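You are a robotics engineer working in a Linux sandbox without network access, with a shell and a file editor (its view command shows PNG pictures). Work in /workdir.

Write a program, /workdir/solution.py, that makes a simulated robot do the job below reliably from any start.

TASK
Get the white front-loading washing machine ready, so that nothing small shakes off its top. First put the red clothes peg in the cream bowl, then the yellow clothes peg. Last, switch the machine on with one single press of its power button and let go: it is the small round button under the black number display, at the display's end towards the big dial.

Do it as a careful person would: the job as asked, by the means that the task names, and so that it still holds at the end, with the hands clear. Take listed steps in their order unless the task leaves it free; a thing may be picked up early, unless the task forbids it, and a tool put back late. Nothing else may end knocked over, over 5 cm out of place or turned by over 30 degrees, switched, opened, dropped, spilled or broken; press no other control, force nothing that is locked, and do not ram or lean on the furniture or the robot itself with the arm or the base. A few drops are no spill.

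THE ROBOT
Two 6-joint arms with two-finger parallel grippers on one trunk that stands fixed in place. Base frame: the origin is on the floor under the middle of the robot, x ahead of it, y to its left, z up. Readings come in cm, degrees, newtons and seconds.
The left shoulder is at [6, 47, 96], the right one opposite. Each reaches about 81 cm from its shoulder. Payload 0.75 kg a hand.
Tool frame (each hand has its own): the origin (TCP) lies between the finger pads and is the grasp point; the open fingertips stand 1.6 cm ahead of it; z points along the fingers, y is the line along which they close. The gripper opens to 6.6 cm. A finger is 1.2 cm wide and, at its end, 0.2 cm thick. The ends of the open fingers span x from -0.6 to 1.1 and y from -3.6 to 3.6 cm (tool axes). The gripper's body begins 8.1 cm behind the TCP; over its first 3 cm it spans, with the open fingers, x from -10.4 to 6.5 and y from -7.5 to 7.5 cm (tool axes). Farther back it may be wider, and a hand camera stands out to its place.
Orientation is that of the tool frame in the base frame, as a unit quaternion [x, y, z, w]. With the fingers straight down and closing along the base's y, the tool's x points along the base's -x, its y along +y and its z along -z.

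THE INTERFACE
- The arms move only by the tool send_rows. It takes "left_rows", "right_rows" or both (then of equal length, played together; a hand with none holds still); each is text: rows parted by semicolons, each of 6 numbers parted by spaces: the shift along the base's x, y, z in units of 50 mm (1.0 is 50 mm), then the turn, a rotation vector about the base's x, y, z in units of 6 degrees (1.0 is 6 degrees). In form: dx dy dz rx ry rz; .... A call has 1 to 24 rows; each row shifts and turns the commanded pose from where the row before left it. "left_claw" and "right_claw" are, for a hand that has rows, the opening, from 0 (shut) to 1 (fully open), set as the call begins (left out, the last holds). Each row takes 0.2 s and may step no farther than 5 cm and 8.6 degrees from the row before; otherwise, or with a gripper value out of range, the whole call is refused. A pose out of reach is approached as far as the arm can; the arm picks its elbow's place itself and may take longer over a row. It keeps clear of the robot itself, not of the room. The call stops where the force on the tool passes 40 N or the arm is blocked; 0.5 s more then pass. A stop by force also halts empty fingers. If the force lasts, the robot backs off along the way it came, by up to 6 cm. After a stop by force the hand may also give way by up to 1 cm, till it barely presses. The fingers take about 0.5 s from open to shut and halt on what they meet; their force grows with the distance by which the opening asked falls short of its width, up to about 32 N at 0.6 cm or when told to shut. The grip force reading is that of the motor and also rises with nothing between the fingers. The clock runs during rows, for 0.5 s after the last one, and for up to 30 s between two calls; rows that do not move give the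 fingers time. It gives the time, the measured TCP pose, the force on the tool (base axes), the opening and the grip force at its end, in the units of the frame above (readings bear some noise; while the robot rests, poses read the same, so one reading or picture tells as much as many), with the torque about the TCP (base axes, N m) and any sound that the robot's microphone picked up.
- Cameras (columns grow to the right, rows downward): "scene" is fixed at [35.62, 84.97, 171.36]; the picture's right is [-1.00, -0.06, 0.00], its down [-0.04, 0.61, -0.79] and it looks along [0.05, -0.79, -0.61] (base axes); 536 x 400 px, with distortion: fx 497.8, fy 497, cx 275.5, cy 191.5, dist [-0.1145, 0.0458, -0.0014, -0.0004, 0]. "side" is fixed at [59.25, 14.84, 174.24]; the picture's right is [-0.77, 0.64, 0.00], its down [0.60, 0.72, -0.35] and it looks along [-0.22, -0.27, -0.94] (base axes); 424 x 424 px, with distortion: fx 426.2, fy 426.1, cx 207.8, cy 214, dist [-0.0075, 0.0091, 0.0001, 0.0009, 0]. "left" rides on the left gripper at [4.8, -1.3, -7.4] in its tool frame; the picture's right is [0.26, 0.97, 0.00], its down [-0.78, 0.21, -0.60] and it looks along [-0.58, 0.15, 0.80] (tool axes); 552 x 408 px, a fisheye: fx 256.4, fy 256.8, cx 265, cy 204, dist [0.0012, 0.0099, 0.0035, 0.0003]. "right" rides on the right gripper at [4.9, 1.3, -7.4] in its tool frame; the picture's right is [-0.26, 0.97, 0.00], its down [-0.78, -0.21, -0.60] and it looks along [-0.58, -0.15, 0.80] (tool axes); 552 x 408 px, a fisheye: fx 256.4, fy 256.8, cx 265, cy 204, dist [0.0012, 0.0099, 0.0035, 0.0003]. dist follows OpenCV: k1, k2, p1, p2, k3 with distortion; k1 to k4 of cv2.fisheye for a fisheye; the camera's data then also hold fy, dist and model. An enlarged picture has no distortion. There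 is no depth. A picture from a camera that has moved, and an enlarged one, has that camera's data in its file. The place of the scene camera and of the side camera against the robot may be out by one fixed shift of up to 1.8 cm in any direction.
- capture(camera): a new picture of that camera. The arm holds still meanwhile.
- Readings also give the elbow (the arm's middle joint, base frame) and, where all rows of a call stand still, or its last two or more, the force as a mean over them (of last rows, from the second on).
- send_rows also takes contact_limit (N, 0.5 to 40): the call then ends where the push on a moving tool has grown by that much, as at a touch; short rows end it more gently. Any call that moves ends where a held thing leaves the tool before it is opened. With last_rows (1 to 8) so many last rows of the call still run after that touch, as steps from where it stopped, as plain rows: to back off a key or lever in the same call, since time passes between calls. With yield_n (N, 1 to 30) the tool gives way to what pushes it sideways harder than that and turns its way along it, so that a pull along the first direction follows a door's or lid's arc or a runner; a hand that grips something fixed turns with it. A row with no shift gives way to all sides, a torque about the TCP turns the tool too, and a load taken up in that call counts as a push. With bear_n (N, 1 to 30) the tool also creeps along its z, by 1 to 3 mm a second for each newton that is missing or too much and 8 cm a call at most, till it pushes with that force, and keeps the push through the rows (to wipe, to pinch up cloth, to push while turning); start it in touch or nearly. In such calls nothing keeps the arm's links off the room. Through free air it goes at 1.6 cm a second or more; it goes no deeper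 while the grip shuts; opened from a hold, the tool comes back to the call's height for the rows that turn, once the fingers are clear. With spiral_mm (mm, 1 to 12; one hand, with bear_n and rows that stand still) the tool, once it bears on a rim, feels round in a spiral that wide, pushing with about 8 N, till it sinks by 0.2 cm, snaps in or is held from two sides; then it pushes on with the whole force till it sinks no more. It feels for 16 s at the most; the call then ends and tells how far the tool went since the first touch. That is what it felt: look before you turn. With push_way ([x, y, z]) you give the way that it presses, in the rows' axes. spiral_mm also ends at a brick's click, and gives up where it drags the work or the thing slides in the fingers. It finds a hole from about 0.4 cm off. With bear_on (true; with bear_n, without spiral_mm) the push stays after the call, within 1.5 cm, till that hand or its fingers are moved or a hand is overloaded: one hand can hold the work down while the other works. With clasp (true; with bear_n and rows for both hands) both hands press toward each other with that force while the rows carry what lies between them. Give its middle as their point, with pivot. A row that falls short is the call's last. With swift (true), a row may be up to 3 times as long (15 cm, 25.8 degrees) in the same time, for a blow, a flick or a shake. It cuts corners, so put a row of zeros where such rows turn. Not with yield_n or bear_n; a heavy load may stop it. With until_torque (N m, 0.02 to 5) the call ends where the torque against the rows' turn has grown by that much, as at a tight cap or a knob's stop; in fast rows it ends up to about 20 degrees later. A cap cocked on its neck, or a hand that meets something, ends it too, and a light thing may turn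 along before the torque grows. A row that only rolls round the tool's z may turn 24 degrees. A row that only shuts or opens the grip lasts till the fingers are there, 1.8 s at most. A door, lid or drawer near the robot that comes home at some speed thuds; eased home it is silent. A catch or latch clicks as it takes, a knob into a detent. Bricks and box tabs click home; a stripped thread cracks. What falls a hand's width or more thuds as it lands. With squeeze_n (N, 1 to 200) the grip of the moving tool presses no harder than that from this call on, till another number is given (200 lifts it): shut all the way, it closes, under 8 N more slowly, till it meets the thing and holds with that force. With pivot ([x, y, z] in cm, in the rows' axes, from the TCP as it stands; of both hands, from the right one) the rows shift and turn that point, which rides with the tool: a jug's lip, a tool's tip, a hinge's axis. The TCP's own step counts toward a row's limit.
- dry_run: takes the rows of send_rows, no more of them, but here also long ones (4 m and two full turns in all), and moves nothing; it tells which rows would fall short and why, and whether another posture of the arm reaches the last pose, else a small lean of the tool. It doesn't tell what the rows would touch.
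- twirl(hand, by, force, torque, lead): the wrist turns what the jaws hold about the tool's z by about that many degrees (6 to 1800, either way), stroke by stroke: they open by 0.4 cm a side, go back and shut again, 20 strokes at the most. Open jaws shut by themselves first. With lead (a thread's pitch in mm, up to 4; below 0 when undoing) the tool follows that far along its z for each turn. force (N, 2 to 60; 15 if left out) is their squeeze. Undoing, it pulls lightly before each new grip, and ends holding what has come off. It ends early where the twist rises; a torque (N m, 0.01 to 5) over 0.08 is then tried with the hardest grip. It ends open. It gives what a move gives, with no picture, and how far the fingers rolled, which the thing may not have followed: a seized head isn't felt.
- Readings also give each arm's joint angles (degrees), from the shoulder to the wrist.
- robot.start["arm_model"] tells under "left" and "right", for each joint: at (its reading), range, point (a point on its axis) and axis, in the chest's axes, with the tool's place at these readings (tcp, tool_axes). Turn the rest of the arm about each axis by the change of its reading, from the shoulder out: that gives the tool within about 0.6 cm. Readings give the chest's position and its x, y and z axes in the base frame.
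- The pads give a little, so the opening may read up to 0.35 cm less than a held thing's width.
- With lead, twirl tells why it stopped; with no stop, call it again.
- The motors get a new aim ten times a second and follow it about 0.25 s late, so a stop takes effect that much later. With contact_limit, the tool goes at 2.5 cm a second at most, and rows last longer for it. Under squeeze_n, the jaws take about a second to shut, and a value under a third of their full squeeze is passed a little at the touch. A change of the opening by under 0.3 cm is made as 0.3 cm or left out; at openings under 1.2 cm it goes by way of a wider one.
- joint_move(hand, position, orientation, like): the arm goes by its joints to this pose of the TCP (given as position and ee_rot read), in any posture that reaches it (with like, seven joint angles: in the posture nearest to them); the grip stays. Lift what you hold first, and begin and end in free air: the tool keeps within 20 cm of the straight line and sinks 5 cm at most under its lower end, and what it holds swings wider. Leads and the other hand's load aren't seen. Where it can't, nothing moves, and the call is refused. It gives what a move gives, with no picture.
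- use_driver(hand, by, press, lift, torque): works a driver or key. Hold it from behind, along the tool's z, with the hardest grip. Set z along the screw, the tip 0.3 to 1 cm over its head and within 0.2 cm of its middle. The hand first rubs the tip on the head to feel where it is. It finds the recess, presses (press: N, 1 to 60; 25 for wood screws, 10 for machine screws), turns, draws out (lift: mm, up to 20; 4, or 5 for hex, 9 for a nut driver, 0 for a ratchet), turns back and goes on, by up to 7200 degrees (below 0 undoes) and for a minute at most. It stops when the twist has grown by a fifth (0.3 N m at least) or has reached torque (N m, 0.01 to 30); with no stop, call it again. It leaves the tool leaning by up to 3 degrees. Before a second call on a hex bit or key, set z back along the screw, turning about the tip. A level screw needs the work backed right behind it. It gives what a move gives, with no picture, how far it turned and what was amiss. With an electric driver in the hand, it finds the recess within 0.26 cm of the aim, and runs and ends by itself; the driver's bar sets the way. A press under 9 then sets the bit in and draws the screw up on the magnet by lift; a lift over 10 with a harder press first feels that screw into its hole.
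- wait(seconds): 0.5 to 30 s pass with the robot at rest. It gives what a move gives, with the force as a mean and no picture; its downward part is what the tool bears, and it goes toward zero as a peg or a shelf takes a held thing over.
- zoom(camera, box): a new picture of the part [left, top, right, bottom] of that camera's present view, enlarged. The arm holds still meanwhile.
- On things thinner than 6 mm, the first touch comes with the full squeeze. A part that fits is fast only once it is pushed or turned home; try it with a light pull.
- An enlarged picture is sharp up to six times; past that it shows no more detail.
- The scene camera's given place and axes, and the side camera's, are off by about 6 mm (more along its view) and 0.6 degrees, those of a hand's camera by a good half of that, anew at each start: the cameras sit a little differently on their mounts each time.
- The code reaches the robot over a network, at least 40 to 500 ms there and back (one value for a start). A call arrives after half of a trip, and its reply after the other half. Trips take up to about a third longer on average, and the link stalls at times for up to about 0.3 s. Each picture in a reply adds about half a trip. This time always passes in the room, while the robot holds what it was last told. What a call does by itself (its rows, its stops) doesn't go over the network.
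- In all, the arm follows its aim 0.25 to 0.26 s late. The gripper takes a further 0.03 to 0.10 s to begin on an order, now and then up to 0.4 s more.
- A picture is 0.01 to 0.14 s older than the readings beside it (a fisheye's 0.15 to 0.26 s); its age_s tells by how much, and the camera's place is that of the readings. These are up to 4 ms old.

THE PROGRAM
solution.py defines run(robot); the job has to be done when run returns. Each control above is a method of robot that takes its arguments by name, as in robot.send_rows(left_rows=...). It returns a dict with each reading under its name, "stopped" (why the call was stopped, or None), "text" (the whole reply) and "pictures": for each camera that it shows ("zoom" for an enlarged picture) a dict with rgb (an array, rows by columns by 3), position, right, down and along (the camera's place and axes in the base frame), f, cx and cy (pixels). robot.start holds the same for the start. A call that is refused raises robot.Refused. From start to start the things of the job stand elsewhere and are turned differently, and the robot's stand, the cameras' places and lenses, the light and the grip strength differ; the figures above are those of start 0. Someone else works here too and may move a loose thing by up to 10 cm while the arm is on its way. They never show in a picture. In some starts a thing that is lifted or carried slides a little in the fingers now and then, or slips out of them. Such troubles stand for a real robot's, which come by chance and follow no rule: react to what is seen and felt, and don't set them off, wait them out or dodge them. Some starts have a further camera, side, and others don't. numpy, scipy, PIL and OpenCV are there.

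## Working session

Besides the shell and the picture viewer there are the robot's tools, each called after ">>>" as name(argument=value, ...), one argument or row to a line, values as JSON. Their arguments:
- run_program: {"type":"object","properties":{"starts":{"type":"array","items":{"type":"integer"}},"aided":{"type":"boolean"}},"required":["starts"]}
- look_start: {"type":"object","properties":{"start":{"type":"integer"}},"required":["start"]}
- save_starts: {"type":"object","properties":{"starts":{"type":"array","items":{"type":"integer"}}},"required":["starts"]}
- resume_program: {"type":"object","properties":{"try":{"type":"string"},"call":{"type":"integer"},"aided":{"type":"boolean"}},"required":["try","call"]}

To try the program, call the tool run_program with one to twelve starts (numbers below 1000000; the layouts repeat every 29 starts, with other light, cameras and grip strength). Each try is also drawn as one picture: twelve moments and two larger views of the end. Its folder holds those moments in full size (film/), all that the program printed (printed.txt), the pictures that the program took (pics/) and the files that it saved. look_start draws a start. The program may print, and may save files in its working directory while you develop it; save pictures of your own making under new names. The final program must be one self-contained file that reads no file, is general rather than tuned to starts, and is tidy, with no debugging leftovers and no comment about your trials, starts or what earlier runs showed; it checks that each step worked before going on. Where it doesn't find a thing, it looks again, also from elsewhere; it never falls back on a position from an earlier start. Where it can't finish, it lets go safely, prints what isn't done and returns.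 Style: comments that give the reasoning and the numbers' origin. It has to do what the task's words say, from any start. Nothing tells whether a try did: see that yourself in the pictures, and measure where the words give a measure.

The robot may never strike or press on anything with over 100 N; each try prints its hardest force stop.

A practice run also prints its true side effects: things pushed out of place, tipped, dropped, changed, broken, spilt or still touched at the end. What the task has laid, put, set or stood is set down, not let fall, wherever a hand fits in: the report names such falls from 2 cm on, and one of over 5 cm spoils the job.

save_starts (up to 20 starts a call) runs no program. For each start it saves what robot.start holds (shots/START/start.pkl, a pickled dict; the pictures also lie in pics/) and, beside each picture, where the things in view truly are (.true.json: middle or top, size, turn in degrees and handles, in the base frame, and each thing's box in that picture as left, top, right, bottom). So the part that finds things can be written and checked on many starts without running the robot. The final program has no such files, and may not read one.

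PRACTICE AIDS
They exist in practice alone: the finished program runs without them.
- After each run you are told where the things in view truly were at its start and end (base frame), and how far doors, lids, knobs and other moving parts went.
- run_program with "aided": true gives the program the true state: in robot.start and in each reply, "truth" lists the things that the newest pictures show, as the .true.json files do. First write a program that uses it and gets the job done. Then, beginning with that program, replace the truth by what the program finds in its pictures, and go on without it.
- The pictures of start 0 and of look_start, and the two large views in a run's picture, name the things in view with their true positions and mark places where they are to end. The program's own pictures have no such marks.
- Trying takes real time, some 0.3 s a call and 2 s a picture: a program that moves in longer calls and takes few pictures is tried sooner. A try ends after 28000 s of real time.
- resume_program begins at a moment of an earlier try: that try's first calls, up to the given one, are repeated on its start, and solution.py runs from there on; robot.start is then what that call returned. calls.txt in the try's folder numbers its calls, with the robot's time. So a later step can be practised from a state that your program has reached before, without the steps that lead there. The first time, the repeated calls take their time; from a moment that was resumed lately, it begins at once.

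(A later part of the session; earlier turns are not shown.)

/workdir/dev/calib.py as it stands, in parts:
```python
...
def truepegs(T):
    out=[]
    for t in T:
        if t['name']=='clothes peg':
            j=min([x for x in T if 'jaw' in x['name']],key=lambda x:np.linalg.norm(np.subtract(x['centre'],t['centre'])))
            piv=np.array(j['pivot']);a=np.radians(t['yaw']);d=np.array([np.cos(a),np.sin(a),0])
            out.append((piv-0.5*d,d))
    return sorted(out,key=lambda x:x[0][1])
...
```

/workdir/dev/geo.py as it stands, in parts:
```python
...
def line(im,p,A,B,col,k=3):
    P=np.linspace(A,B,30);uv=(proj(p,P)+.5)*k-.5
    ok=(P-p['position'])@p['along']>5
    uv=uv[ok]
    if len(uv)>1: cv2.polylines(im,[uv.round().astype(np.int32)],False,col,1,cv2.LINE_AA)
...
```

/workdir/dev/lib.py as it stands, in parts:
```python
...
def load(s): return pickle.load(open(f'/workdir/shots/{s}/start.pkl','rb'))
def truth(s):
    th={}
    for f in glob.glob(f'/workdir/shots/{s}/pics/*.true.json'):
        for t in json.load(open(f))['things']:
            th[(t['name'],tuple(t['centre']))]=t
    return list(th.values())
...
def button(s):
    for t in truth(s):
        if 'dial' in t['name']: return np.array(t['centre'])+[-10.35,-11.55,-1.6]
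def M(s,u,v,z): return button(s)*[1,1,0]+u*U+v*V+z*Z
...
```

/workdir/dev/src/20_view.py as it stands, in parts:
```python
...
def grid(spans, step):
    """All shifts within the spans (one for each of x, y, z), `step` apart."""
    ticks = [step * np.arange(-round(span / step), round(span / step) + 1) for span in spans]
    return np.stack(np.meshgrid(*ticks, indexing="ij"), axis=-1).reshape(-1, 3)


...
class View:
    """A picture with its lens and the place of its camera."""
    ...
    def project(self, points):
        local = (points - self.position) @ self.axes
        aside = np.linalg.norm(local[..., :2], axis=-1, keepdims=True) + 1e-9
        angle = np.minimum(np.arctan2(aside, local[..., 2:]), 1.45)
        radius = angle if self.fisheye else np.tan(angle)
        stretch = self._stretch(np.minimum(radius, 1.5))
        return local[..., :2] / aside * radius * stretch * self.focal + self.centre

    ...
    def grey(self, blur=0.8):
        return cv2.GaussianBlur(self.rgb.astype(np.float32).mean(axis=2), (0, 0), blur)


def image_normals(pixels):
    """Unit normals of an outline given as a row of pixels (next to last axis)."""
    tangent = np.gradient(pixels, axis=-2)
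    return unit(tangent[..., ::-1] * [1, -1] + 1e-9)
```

View /tmp/a.png

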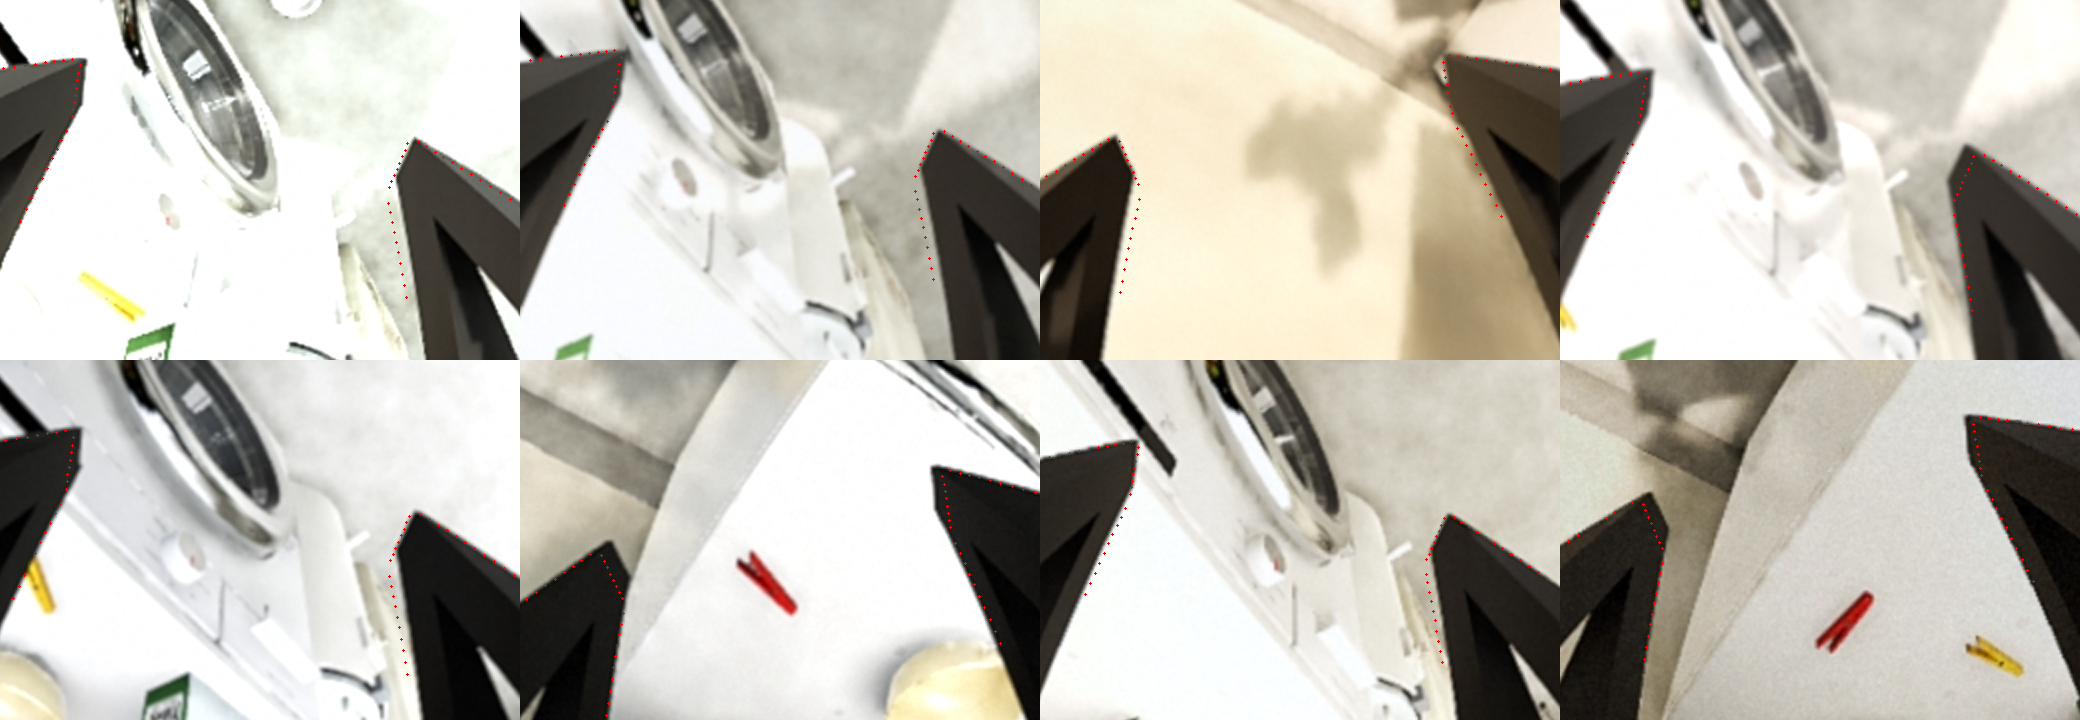

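```bash
cd /workdir/dev; cat > fing.py <<'EOF'
import sys,numpy as np,cv2
from scipy import ndimage
from scipy.spatial.transform import Rotation
from scipy.optimize import minimize
from lib import load,Image
exec(open('src/20_view.py').read())
def outline(m,gap,side):
    g=gap/2
    pts=[(m[0],side*(g+m[1]),-1.0),(m[2],side*(g+m[3]),1.6),(m[4],side*(g+m[7]),1.6),(m[5],side*(g+m[6]),-1.0)]
    return [np.linspace(pts[i],pts[i+1],n+2)[1:-1] for i,n in ((0,12),(1,10),(2,12))]
def score(v,R,T,gap,m,shifts,w,img):
    tot=0;n=0
    for side in(-1,1):
        for e in outline(m,gap,side):
            px=v.project(T+(e[None]-shifts[:,None])@R.T);nm=-image_normals(px)*side
            S=lambda p:ndimage.map_coordinates(img,[p[...,1],p[...,0]],order=1)
            d=S(px+w*nm)-S(px-w*nm);tot=tot+np.clip(d,-1,1.5).sum(1);n+=len(e)
    return tot/n
D=[]
f=lambda g:np.minimum(g,200)/120
for s in range(40):
    d=load(s)
    for h in('left','right'):
        v=View(d['pictures'][h]);D.append((v,Rotation.from_quat(d[h+'_ee_rot']).as_matrix(),np.array(d[h+'_position']),d[h+'_finger_gap'],f(v.grey(.8)),f(v.grey(2.5))))
m=np.array([1.5,1.25,.8,.1,-.35,-1.4,.15,0])
for it in range(6):
    sh=[];sc=[]
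    for v,R,T,gap,i1,i2 in D:
        best=np.zeros(3)
        for span,step,w,img in ((1.2,.24,4,i2),(.3,.1,2.5,i2),(.15,.05,1.5,i1)):
            g=best+grid([span]*3,step);q=score(v,R,T,gap,m,g,w,img);best=g[q.argmax()]
        sh.append(best);sc.append(q.max())
    sh=np.array(sh);print('shift L',sh[::2].mean(0).round(2),sh[::2].std(0).round(2),'R',sh[1::2].mean(0).round(2),sh[1::2].std(0).round(2),'score',np.round(np.percentile(sc,[0,10,50]),2))
    if it==5:break
    s0=sh-sh.mean(0)*[1,0,1]*(it<4)
    for w,k in((3,5),(1.5,4)):
        r=minimize(lambda m:-sum(score(d[0],d[1],d[2],d[3],m,b[None],w,d[k])[0] for d,b in list(zip(D,s0))[:24]),m,method='Powell',options=dict(maxfev=200,xtol=.01,direc=np.eye(8)*.05));m=r.x
    print(m.round(2),r.fun/24)
tiles=[]
for k in list(np.argsort(sc)[:4])+[0,1,2,3]:
    v,R,T,gap,i1,i2=D[k];im=cv2.resize(v.rgb,None,fx=2,fy=2,interpolation=cv2.INTER_CUBIC)
    for side in(-1,1):
        for q in (v.project(T+(np.vstack(outline(m,gap,side))-sh[k])@R.T)+.5)*2-.5: cv2.circle(im,tuple(q.round().astype(int).tolist()),1,(255,0,0),-1)
    tiles.append(im[200:560,280:800])
Image.fromarray(np.vstack([np.hstack(tiles[:4]),np.hstack(tiles[4:])])).save('/tmp/a.png')
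EOF
time python3 fing.py
```

```text
shift L [-0.04  0.1   0.21] [0.32 0.19 0.52] R [-0.08 -0.06  0.32] [0.3  0.21 0.46] score [0.44 0.47 0.54]
[ 1.41  1.15  0.93 -0.17 -0.27 -1.02  0.13 -0.09] -0.67455477
shift L [-0.12  0.08  0.32] [0.32 0.18 0.39] R [-0.15 -0.05  0.43] [0.29 0.18 0.34] score [0.77 0.84 0.95]
[ 1.44  1.04  0.89 -0.01 -0.03 -0.74  0.07 -0.05] -0.9400275
shift L [ 0.01  0.06 -0.02] [0.33 0.19 0.38] R [-0.03 -0.03  0.09] [0.29 0.19 0.34] score [0.79 0.86 0.97]
[ 1.4   1.15  0.89 -0.01 -0.08 -0.85  0.14 -0.03] -0.99990875
shift L [ 0.02  0.05 -0.04] [0.32 0.19 0.38] R [-0.02 -0.02  0.05] [0.3  0.19 0.34] score [0.78 0.89 0.99]
[ 1.39  1.21  0.89 -0.02 -0.1  -0.95  0.18 -0.02] -1.0201169
shift L [ 0.01  0.04 -0.04] [0.33 0.19 0.38] R [-0.02 -0.01  0.06] [0.3  0.18 0.34] score [0.79 0.88 1.  ]
[ 1.35  1.32  0.89 -0.02 -0.1  -0.99  0.2  -0.03] -1.0236458
shift L [ 0.01  0.04 -0.03] [0.33 0.19 0.38] R [-0.03 -0.01  0.07] [0.3  0.18 0.34] score [0.8  0.88 1.  ]
real	0m37.689s
user	0m37.623s
sys	0m0.243s
```

View /tmp/a.png

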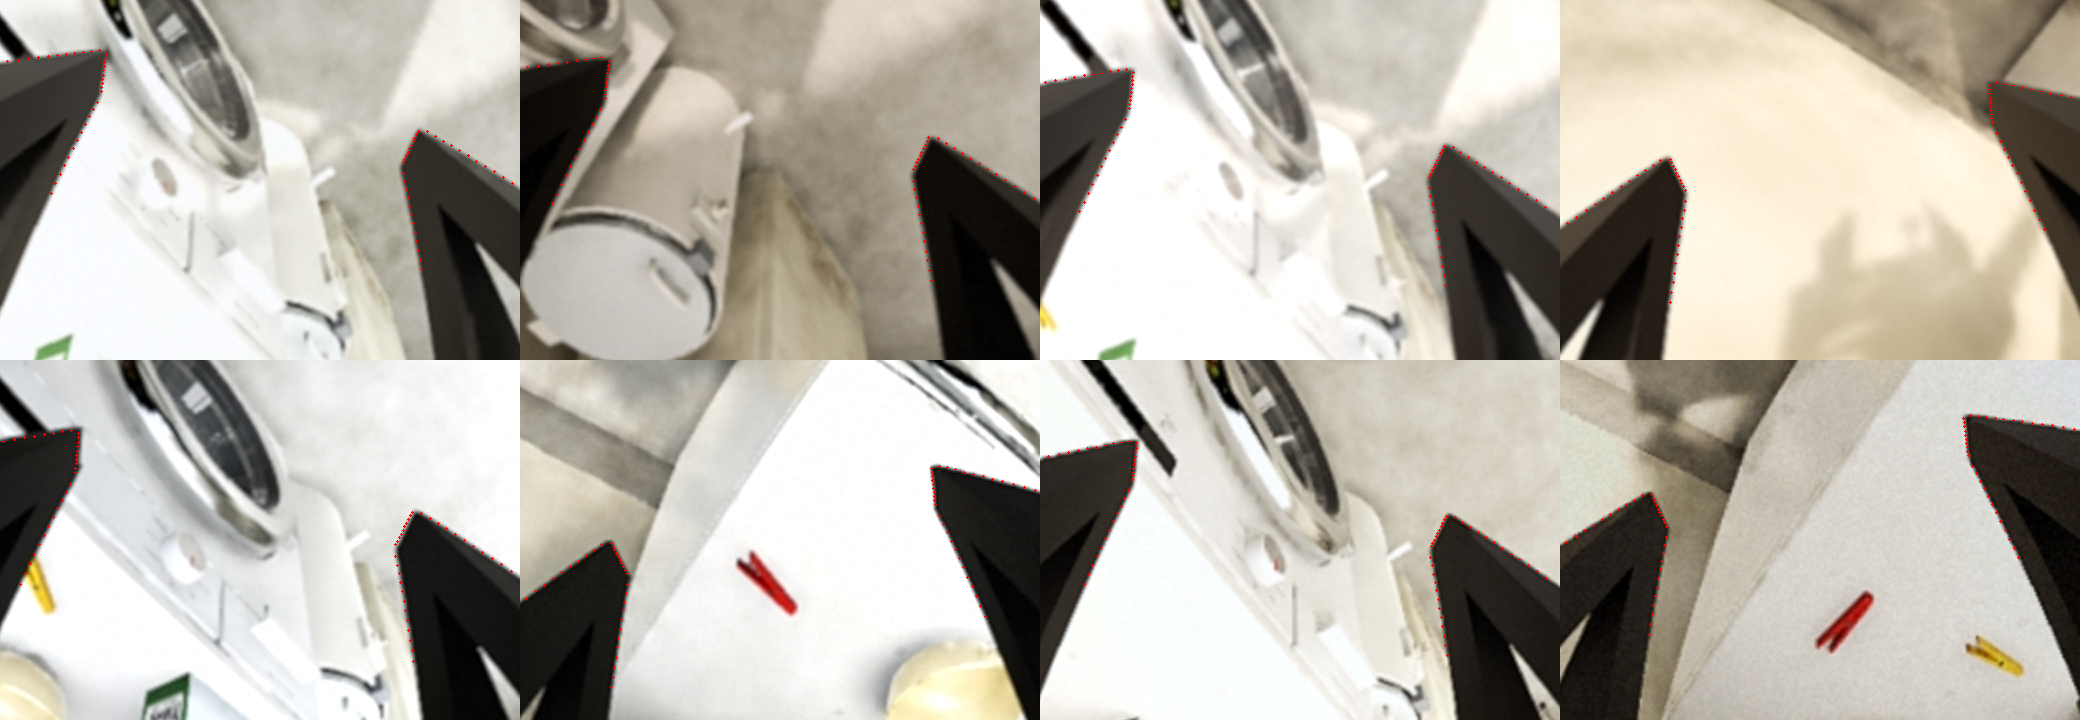

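```bash
cd /workdir/dev
cat bowl0.py | head -50; python3 - <<'EOF'
from lib import *
for t in truth(0): print({k:v for k,v in t.items() if k not in('box',)})
EOF
python3 - <<'EOF'
from lib import *
from calib import truepegs
W=330;tiles=[]
def P(p): return (int((25-p[1])*3.6),int((105-p[0])*3.6))
for s in range(30):
    im=np.full((W,W,3),255,np.uint8);T=truth(s)
    c=[M(s,u,v,0) for u,v in((0.5,-14.5),(55,-14.5),(55,45.5),(0.5,45.5))];cv2.polylines(im,[np.array([P(x) for x in c])],True,(0,0,0))
    for r in(50,60,70):cv2.circle(im,P((6,-47)),int(r*3.6),(200,200,200))
    cv2.line(im,P((6,-47)),P((76,-47+70*.7)),(220,220,220))
    for t in T:
        n=t['name'];c=np.array(t['centre'])
        if 'bowl' in n:cv2.circle(im,P(c),26,(200,150,50),2)
        elif c[2]>86 and c[2]<105 and c[0]>40 and 'size' in t and 'peg' not in n:
            a=np.radians(t.get('yaw',0));d=np.array([np.cos(a),np.sin(a),0]);e=np.array([-d[1],d[0],0]);sx,sy=t['size'][:2]
            cv2.polylines(im,[np.array([P(c+i*d*sx/2+j*e*sy/2) for i,j in((-1,-1),(1,-1),(1,1),(-1,1))])],True,(0,160,0) if 'bottle' not in n else (0,0,255),2)
    for (c,d),col in zip(truepegs(T),((255,0,0),(220,200,0))):cv2.line(im,P(c-3.6*d),P(c+3.6*d),col,4)
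    cv2.putText(im,str(s),(4,16),0,.6,(0,0,0));tiles.append(im)
Image.fromarray(np.vstack([np.hstack(tiles[i:i+6]) for i in range(0,30,6)])).save('/tmp/a.png')
EOF
```

```text
from calib import *
out=[]
X={7:[1.21,-0.03,-0.1,-3.7,0.13,0.91,0.3,0.02,0.29,-0.02,-0.23,-0.19],5:[-0.85,-0.24,0.92,2.64,-2.05,4.86,0.22,-0.23,0.12,-0.11,0.22,0.19],15:[-1.32,0.32,-0.94,3.12,2.8,-3.15,-0.15,0.08,0.68,0.09,-0.11,-0.11]}
for s in X:
    st,log=pickle.load(open(f'../runs/006_start{s}/cal.pkl','rb'));x=np.array(X[s])
    c=np.array([t for t in log[2]['truth'] if 'bowl' in t['name']][0]['centre'])
    l=log[12];p=corrected(l['pic'],axes(st['arm_model']['right'],l['q']),x[:6],x[6:])
    im=cv2.resize(p['rgb'],None,fx=2.5,fy=2.5,interpolation=cv2.INTER_CUBIC);a=np.linspace(0,6.283,40)
    for r,z in((7.2,91.3),(6.5,88.5),(5.3,86.6),(3.5,85)):
        for q in (proj(p,np.c_[c[0]+r*np.cos(a),c[1]+r*np.sin(a),z+0*a])+.5)*2.5: cv2.circle(im,tuple(q.astype(int).tolist()),1,(255,0,0) if z>91 else (0,0,255),-1)
    out.append(im[:600,:660])
Image.fromarray(np.hstack(out)).save('/tmp/b.png')
{'name': 'clothes peg', 'centre': [51.2, -25.0, 85.5], 'size': [7.2, 0.8, 1.0], 'yaw': 23.0, 'tilt': 4, 'foot_top_z': [85.0, 86.1]}
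{'name': 'crumb bowl', 'centre': [66.3, -9.3, 88.2], 'size': [14.8, 14.1, 6.3], 'yaw': 51.0, 'tilt': 0, 'foot_top_z': [85.0, 91.3]}
{'name': 'clothes peg', 'centre': [51.8, -5.5, 85.5], 'size': [7.2, 0.8, 1.0], 'yaw': 17.0, 'tilt': 4, 'foot_top_z': [85.0, 86.1]}
{'name': 'clothes peg jaw', 'centre': [51.0, -24.2, 85.5], 'handles': [[48.2, -25.1, 85.5]], 'moves': 'turns', 'axis': [0.03, -0.06, 1.0], 'pivot': [51.4, -24.5, 85.5], 'now': -0.0, 'shut_open': [0.0, 14.0]}
{'name': 'clothes peg jaw', 'centre': [51.6, -4.7, 85.5], 'handles': [[48.7, -5.3, 85.5]], 'moves': 'turns', 'axis': [0.02, -0.06, 1.0], 'pivot': [52.0, -5.0, 85.5], 'now': -0.0, 'shut_open': [0.0, 14.0]}
{'name': 'washing machine start button', 'centre': [35.3, -11.9, 76.0], 'handles': [[35.1, -11.8, 76.0]], 'moves': 'slides', 'axis': [0.71, -0.71, 0.0], 'now': -0.0, 'shut_open': [0.0, 0.2]}
{'name': 'right laundry drawer', 'centre': [54.4, -43.1, 129.6], 'handles': [[45.1, -33.8, 131.5]], 'moves': 'slides', 'axis': [-0.71, 0.71, 0.0], 'now': 0.0, 'shut_open': [0.0, 21.8]}
{'name': 'washing machine program dial', 'centre': [53.1, 7.0, 77.6], 'handles': [[52.9, 7.2, 77.6]], 'moves': 'turns', 'axis': [0.71, -0.71, 0.0], 'pivot': [53.8, 6.3, 77.6], 'now': 0.0, 'shut_open': [0.0, 315.0]}
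{'name': 'washing powder box', 'centre': [69.1, 12.9, 97.5], 'size': [17.0, 6.0, 25.0], 'yaw': -135.0, 'tilt': 0, 'foot_top_z': [85.0, 110.0]}Traceback (most recent call last):
  File "<stdin>", line 7, in <module>
  File "/workdir/dev/lib.py", line 44, in M
    def M(s,u,v,z): return button(s)*[1,1,0]+u*U+v*V+z*Z
                           ~~~~~~~~~^~~~~~~~
TypeError: can't multiply sequence by non-int of type 'NoneType'
```

View /tmp/a.png

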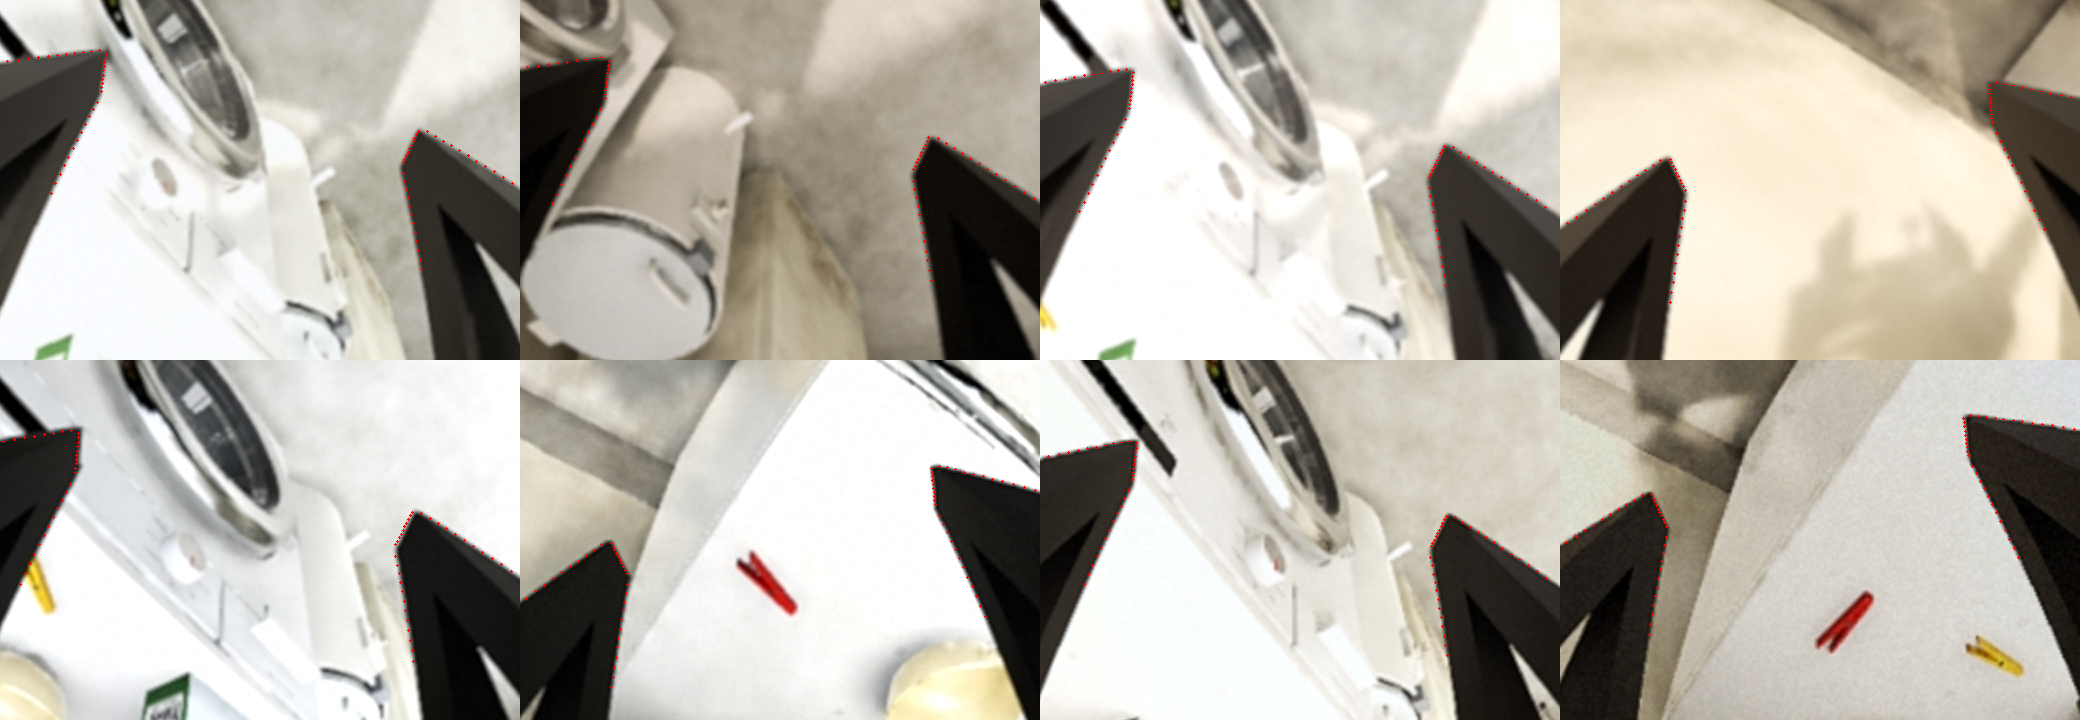

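```bash
cd /workdir/dev; cat > plot.py <<'EOF'
from lib import *
from calib import truepegs
W=330;tiles=[]
def P(p): return (int((35-p[1])*3.6),int((105-p[0])*3.6))
for s in range(30):
    im=np.full((W,W,3),255,np.uint8);T=truth(s)
    if button(s) is not None:
        c=[M(s,u,v,0) for u,v in((0.5,-14.5),(55,-14.5),(55,45.5),(0.5,45.5))];cv2.polylines(im,[np.array([P(x) for x in c])],True,(0,0,0))
    for r in(50,60,70):cv2.circle(im,P((6,-47)),int(r*3.6),(200,200,200))
    cv2.line(im,P((6,-47)),P((76,-47+70*.7)),(220,220,220))
    for t in T:
        n=t['name'];c=np.array(t['centre'])
        if 'bowl' in n:cv2.circle(im,P(c),26,(200,150,50),2)
        elif c[2]>86 and c[2]<105 and c[0]>40 and 'size' in t and 'peg' not in n:
            a=np.radians(t.get('yaw',0));d=np.array([np.cos(a),np.sin(a),0]);e=np.array([-d[1],d[0],0]);sx,sy=t['size'][:2]
            cv2.polylines(im,[np.array([P(c+i*d*sx/2+j*e*sy/2) for i,j in((-1,-1),(1,-1),(1,1),(-1,1))])],True,(0,160,0) if 'box' in n else (0,0,255),2)
    try:
      for (c,d),col in zip(truepegs(T),((255,0,0),(220,200,0))):cv2.line(im,P(c-3.6*d),P(c+3.6*d),col,4)
    except Exception as e: print(s,e)
    cv2.putText(im,str(s),(4,16),0,.6,(0,0,0));tiles.append(im)
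Image.fromarray(np.vstack([np.hstack(tiles[i:i+6]) for i in range(0,30,6)])).save('/tmp/a.png')
EOF
python3 plot.py
```

```text
(no output)
```

View /tmp/a.png

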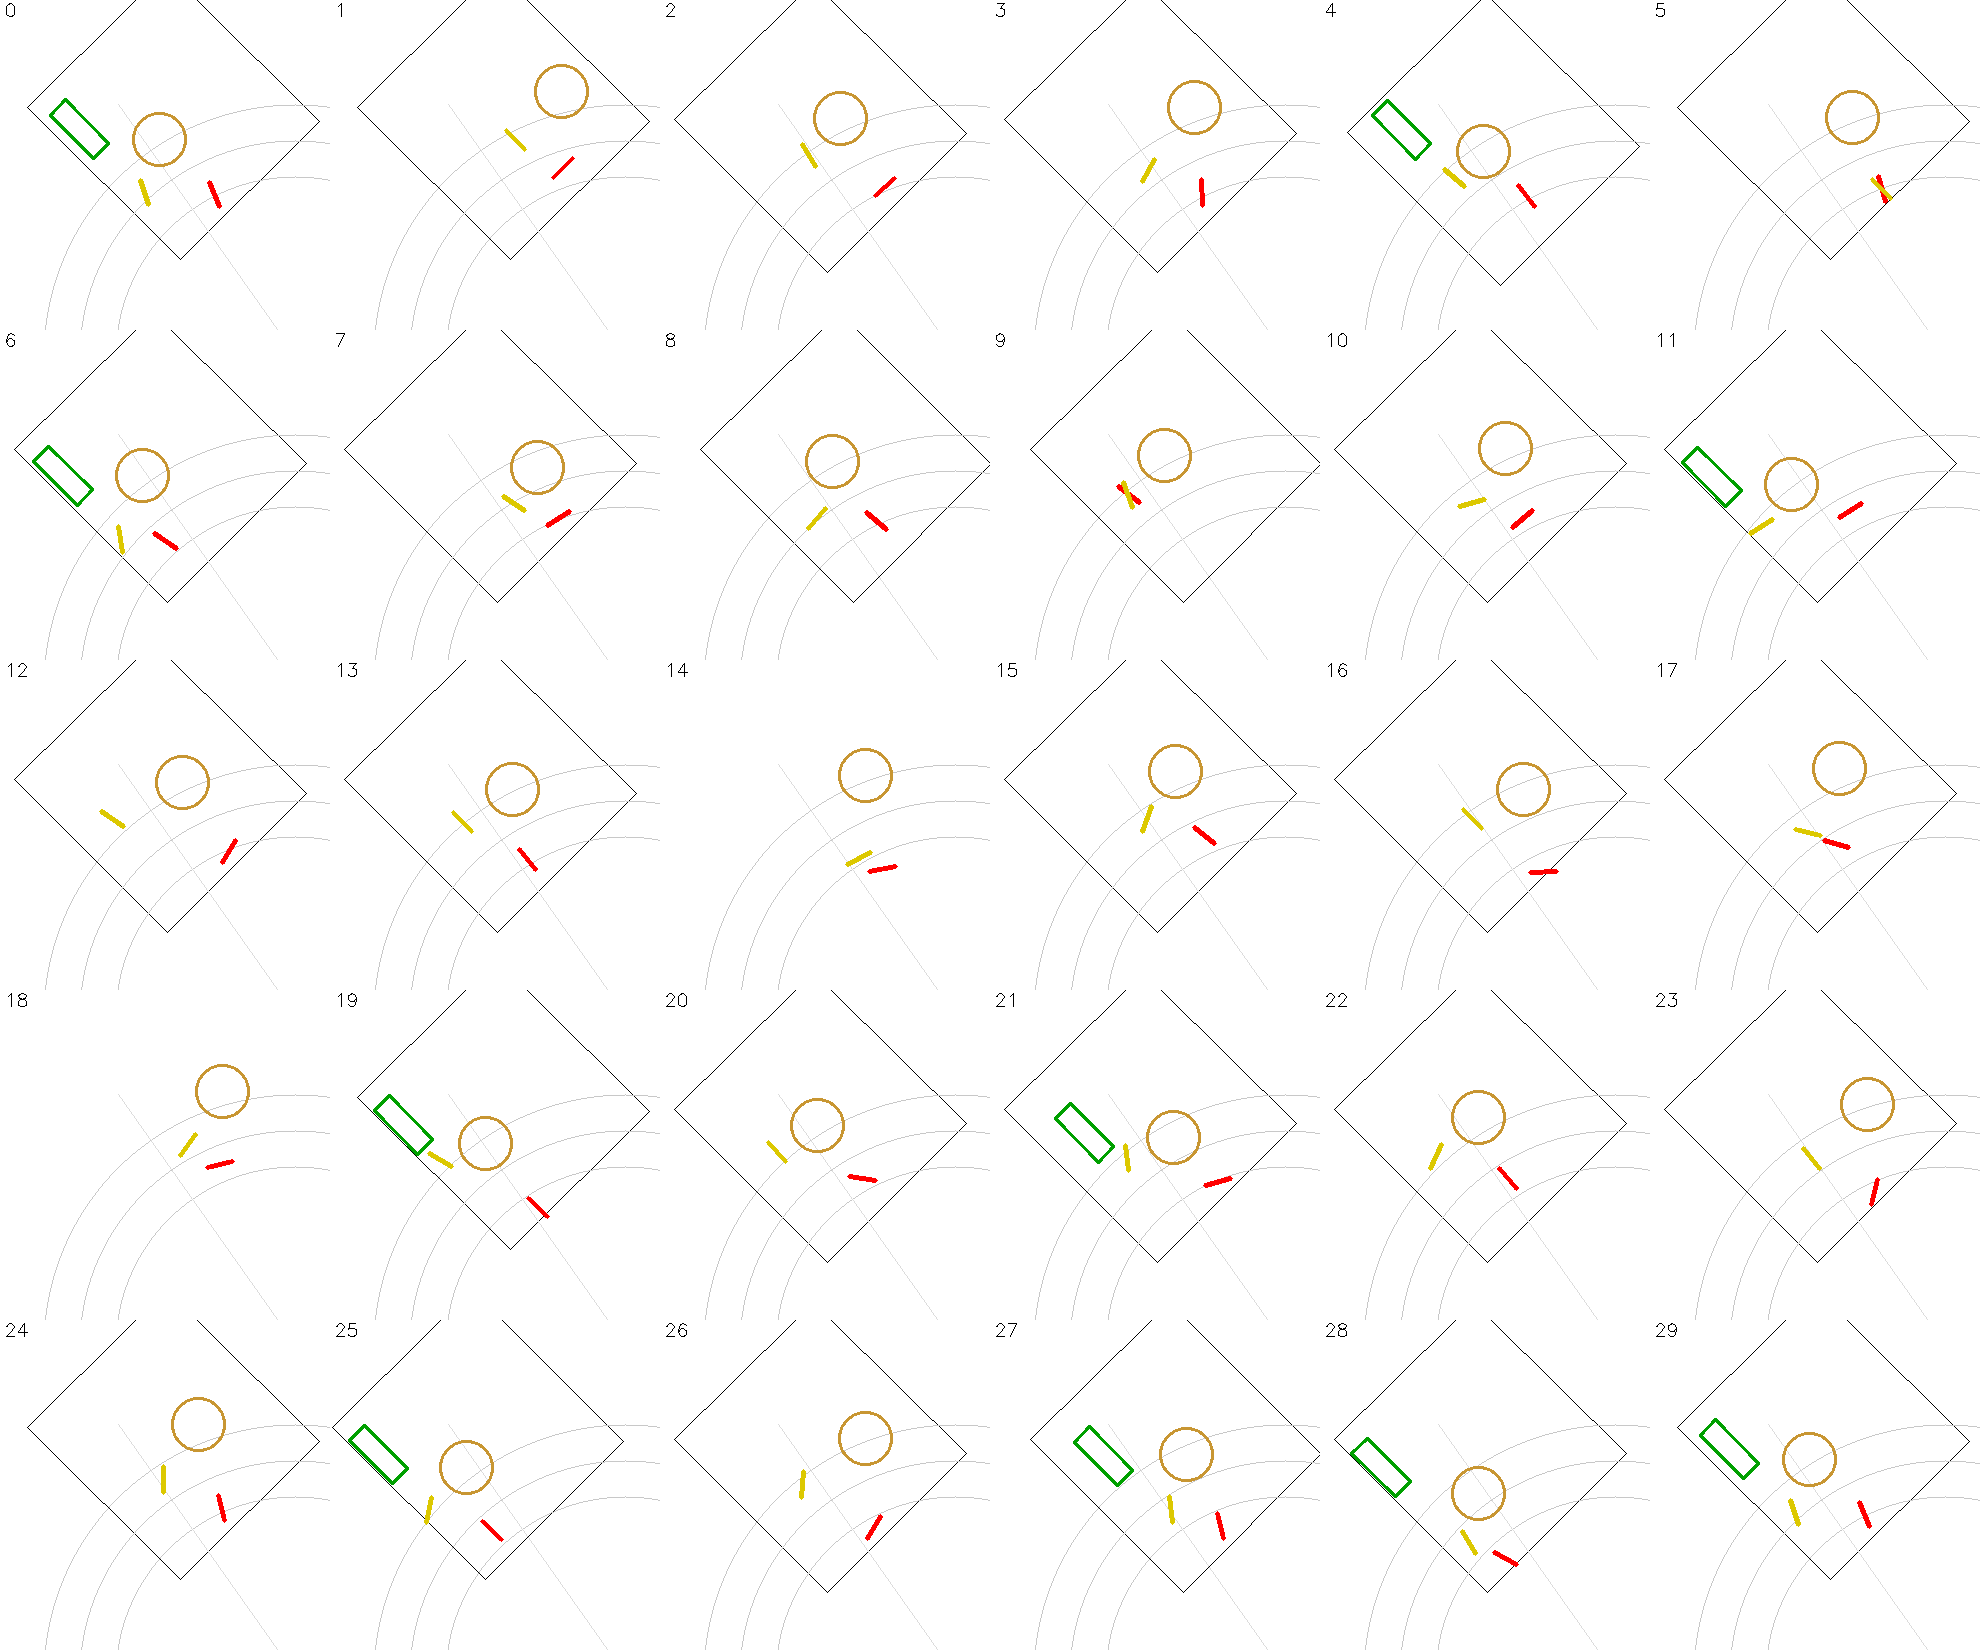

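```bash
cd /workdir/dev; python3 - <<'EOF'
from lib import *
d=load(0)
for h in('left','right'):
    m=d['arm_model'][h]
    for k in m: print(h,k,np.round(m[k],2).tolist())
print([k for k in d]); print({k:v for k,v in d['pictures']['right'].items() if k!='rgb'})
for s in range(40):
    d=load(s);print(s,d['left_position'],np.round(d['left_joint angles']).astype(int).tolist(),d['right_position'],np.round(d['right_joint angles']).astype(int).tolist(),d['chest position']) if s in(0,9,14,18,38,39,3,21,33) else 0
EOF
cat grip.py | head -40; cat reach.py | head -60
```

```text
left at [60.52, 19.0, 0.0, 56.69, 0.01, 105.09, 60.46]
left range [[-175.0, 175.0], [-104.0, 70.0], [0.0, 0.0], [2.0, 178.0], [-175.0, 175.0], [-105.0, 126.0], [-175.0, 175.0]]
left point [[6.0, 47.0, -4.81], [6.0, 47.0, 0.0], [6.0, 47.0, 0.0], [13.58, 33.6, 26.43], [23.11, 16.73, 31.37], [27.88, 8.29, 33.85], [27.81, 8.42, 23.37]]
left axis [[0.0, 0.0, -1.0], [0.87, 0.49, 0.0], [0.0, 0.0, 0.0], [0.87, 0.49, 0.0], [-0.48, 0.84, -0.25], [0.87, 0.49, -0.0], [0.01, -0.01, 1.0]]
from lib import *
from scipy.spatial.transform import Rotation as Rot
log=pickle.load(open('../runs/004_start0/grip.pkl','rb'))
out=[]
for i,(pos,q,p) in enumerate(log):
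    if i==2: continue
    R=Rot.from_quat(q);k=30
    a,zz=np.meshgrid(np.arange(-12*k,12*k)/k,np.arange(-22*k,5*k)/k)
    T=np.stack([a,0*a,zz] if i==0 else [0*a,a,zz],-1).reshape(-1,3)
    uv=proj(p,R.apply(T)+pos).reshape(*a.shape,2).astype(np.float32)
    im=cv2.remap(p['rgb'],uv[...,0],uv[...,1],cv2.INTER_CUBIC)
    im=(255*(im/255.)**.55).astype(np.uint8)
    for g in range(-12,12,2):
        cv2.line(im,((g+12)*k,0),((g+12)*k,im.shape[0]),(0,200,255) if g else (255,0,0),1);cv2.putText(im,str(g),((g+12)*k+2,12),0,.4,(255,0,0))
    for g in range(-22,5,2):
        cv2.line(im,(0,(g+22)*k),(im.shape[1],(g+22)*k),(0,200,255) if g else (255,0,0),1);cv2.putText(im,str(g),(2,(g+22)*k-2),0,.4,(255,0,0))
    out.append(im)
Image.fromarray(np.hstack(out)).save('/tmp/a.png')
from lib import *
S=np.array([6,-47.]);SL=np.array([6,47.])
for s in range(29):
    T=truth(s)
    pegs=sorted([t for t in T if t['name']=='clothes peg'],key=lambda t:t['centre'][1])
    bowl=[t for t in T if 'bowl' in t['name']][0];B=np.array(bowl['centre'][:2])
    box=[t for t in T if 'powder' in t['name']]
    o=f'{s:2d} bowlR {np.linalg.norm(B-S):.1f}'
    for t in pegs:
        P=np.array(t['centre'][:2]);d=P-S;R=np.linalg.norm(d);az=np.degrees(np.arctan2(d[1],d[0]))
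        D=(t['yaw']-az+90)%180-90
        best=None
        for sk in range(0,91,5):
            dd=max(abs(D)-sk,0)
            for th in range(0,56,5):
                w=np.hypot(R-21.3*np.sin(np.radians(th))*np.cos(np.radians(dd)),21.3*np.sin(np.radians(th))*np.sin(np.radians(dd)))
                if np.hypot(w,85.3+21.3*np.cos(np.radians(th))-96)<59.5: best=(sk,th);break
            if best:break
        o+=f' | R {R:.1f} D {D:4.0f} skew,tilt {best} tobowl {np.linalg.norm(P-B):.1f} RL {np.linalg.norm(P-SL):.0f}'
    if box: o+=f" box {np.round([(np.array(box[0]['centre'])[:2]-P)@a[:2] for a in (U,V)],1)}"
    print(o)Traceback (most recent call last):
  File "<stdin>", line 5, in <module>
    return _wrapfunc(a, 'round', decimals=decimals, out=out)
    return _wrapit(obj, method, *args, **kwds)
    result = getattr(arr, method)(*args, **kwds)
numpy._core._exceptions._UFuncOutputCastingError: Cannot cast ufunc 'multiply' output from dtype('float64') to dtype('bool') with casting rule 'same_kind'
```

```bash
cd /workdir/dev; python3 - <<'EOF'
from lib import *
d=load(0)
print(d['arm_model']['right'])
print([k for k in d]); print({k:v for k,v in d['pictures']['right'].items() if k!='rgb'})
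for s in (0,9,14,18,38,39,3,21,33):
    d=load(s);print(s,d['left_position'],np.round(d['left_joint angles']).astype(int).tolist(),d['right_position'],np.round(d['right_joint angles']).astype(int).tolist(),d['chest position'],d['arm_model']['right']['point'][1])
EOF
```

```text
{'at': [49.35, 2.8, 0.0, 73.51, 0.09, 104.14, 49.25], 'range': [[-175.0, 175.0], [-104.0, 70.0], [0.0, 0.0], [2.0, 178.0], [-175.0, 175.0], [-105.0, 126.0], [-175.0, 175.0]], 'point': [[6.0, -47.0, -4.8], [6.0, -47.0, 0.0], [6.0, -47.0, 0.0], [10.83, -41.38, 29.67], [23.49, -26.63, 34.41], [29.81, -19.26, 36.78], [29.75, -19.31, 26.3]], 'axis': [[0.0, 0.0, 1.0], [-0.7587, 0.6514, 0.0], [0.0, 0.0, 0.0], [-0.7587, 0.6514, 0.0], [0.6329, 0.7371, 0.2368], [-0.759, 0.6511, 0.0015], [-0.0062, -0.0048, -1.0]], 'slides': [False, False, False, False, False, False, False], 'tcp': [29.7, -19.36, 16.8], 'tool_axes': [[-1.0, -0.0013, 0.0054], [-0.0013, 1.0, -0.0048], [-0.0054, -0.0048, -1.0]]}
['stopped', 'text', 'time', 'left_position', 'left_ee_rot', 'left_force', 'left_torque', 'left_finger_gap', 'left_gripper_force', 'left_joint angles', 'left_elbow', 'right_position', 'right_ee_rot', 'right_force', 'right_torque', 'right_finger_gap', 'right_gripper_force', 'right_joint angles', 'right_elbow', 'chest position', 'chest axes', 'pictures', 'arm_model']
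{'position': array([ 24.86, -17.95, 120.21]), 'right': array([ 0.2553,  0.9668, -0.0052]), 'down': array([ 0.7796, -0.2027,  0.5926]), 'along': array([ 0.5718, -0.1554, -0.8055]), 'f': 256.4, 'cx': 265.0, 'cy': 204.0, 'fy': 256.8, 'dist': array([0.0012, 0.0099, 0.0035, 0.0003]), 'model': 'fisheye', 'age_s': 0.205}
0 [27.75, 8.53, 109.87] [60, 19, 0, 57, 0, 105, 60] [29.69, -19.34, 112.8] [49, 3, 0, 74, 0, 104, 49] [-0.01, -0.0, 95.99] [6.0, -47.0, 0.0]
9 [28.55, 5.36, 109.84] [62, 28, 0, 42, 0, 110, 61] [18.05, -81.0, 109.44] [-70, 1, 0, 82, 0, 98, -70] [0.01, 0.0, 96.0] [6.0, -47.0, 0.0]
14 [39.7, 47.07, 112.02] [0, -3, 0, 82, 0, 102, 0] [28.98, -20.45, 112.51] [49, 0, 0, 77, 0, 103, 49] [-0.0, -0.0, 96.0] [6.0, -47.0, 0.0]
18 [39.64, 47.05, 109.47] [0, -4, 0, 88, 0, 97, 0] [31.73, -27.26, 110.04] [37, -6, 0, 89, 0, 97, 37] [0.0, -0.02, 95.98] [6.0, -47.0, 0.0]
38 [27.92, 8.07, 109.9] [61, 20, 0, 55, 0, 106, 61] [18.14, -81.19, 108.46] [-70, 3, 0, 82, 0, 98, -70] [-0.0, 0.02, 96.0] [6.0, -47.0, 0.0]
39 [27.55, 9.03, 109.93] [60, 18, 0, 59, 0, 104, 60] [19.5, -80.97, 108.56] [-68, 3, 0, 82, 0, 98, -68] [0.0, -0.0, 96.0] [6.0, -47.0, 0.0]
3 [28.34, 6.24, 109.9] [61, 25, 0, 47, 0, 109, 61] [30.67, -17.75, 109.93] [50, 6, 0, 76, 0, 100, 50] [0.0, -0.02, 95.98] [6.0, -47.0, 0.0]
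21 [27.97, 7.78, 109.9] [61, 21, 0, 54, 0, 106, 61] [30.82, -17.54, 109.94] [50, 6, 0, 75, 0, 100, 50] [-0.0, 0.0, 96.02] [6.0, -47.0, 0.0]
33 [27.38, 9.42, 109.89] [60, 17, 0, 60, 0, 104, 60] [30.34, -18.31, 109.99] [50, 4, 0, 77, 0, 99, 50] [0.0, 0.01, 96.0] [6.0, -47.0, 0.0]
```

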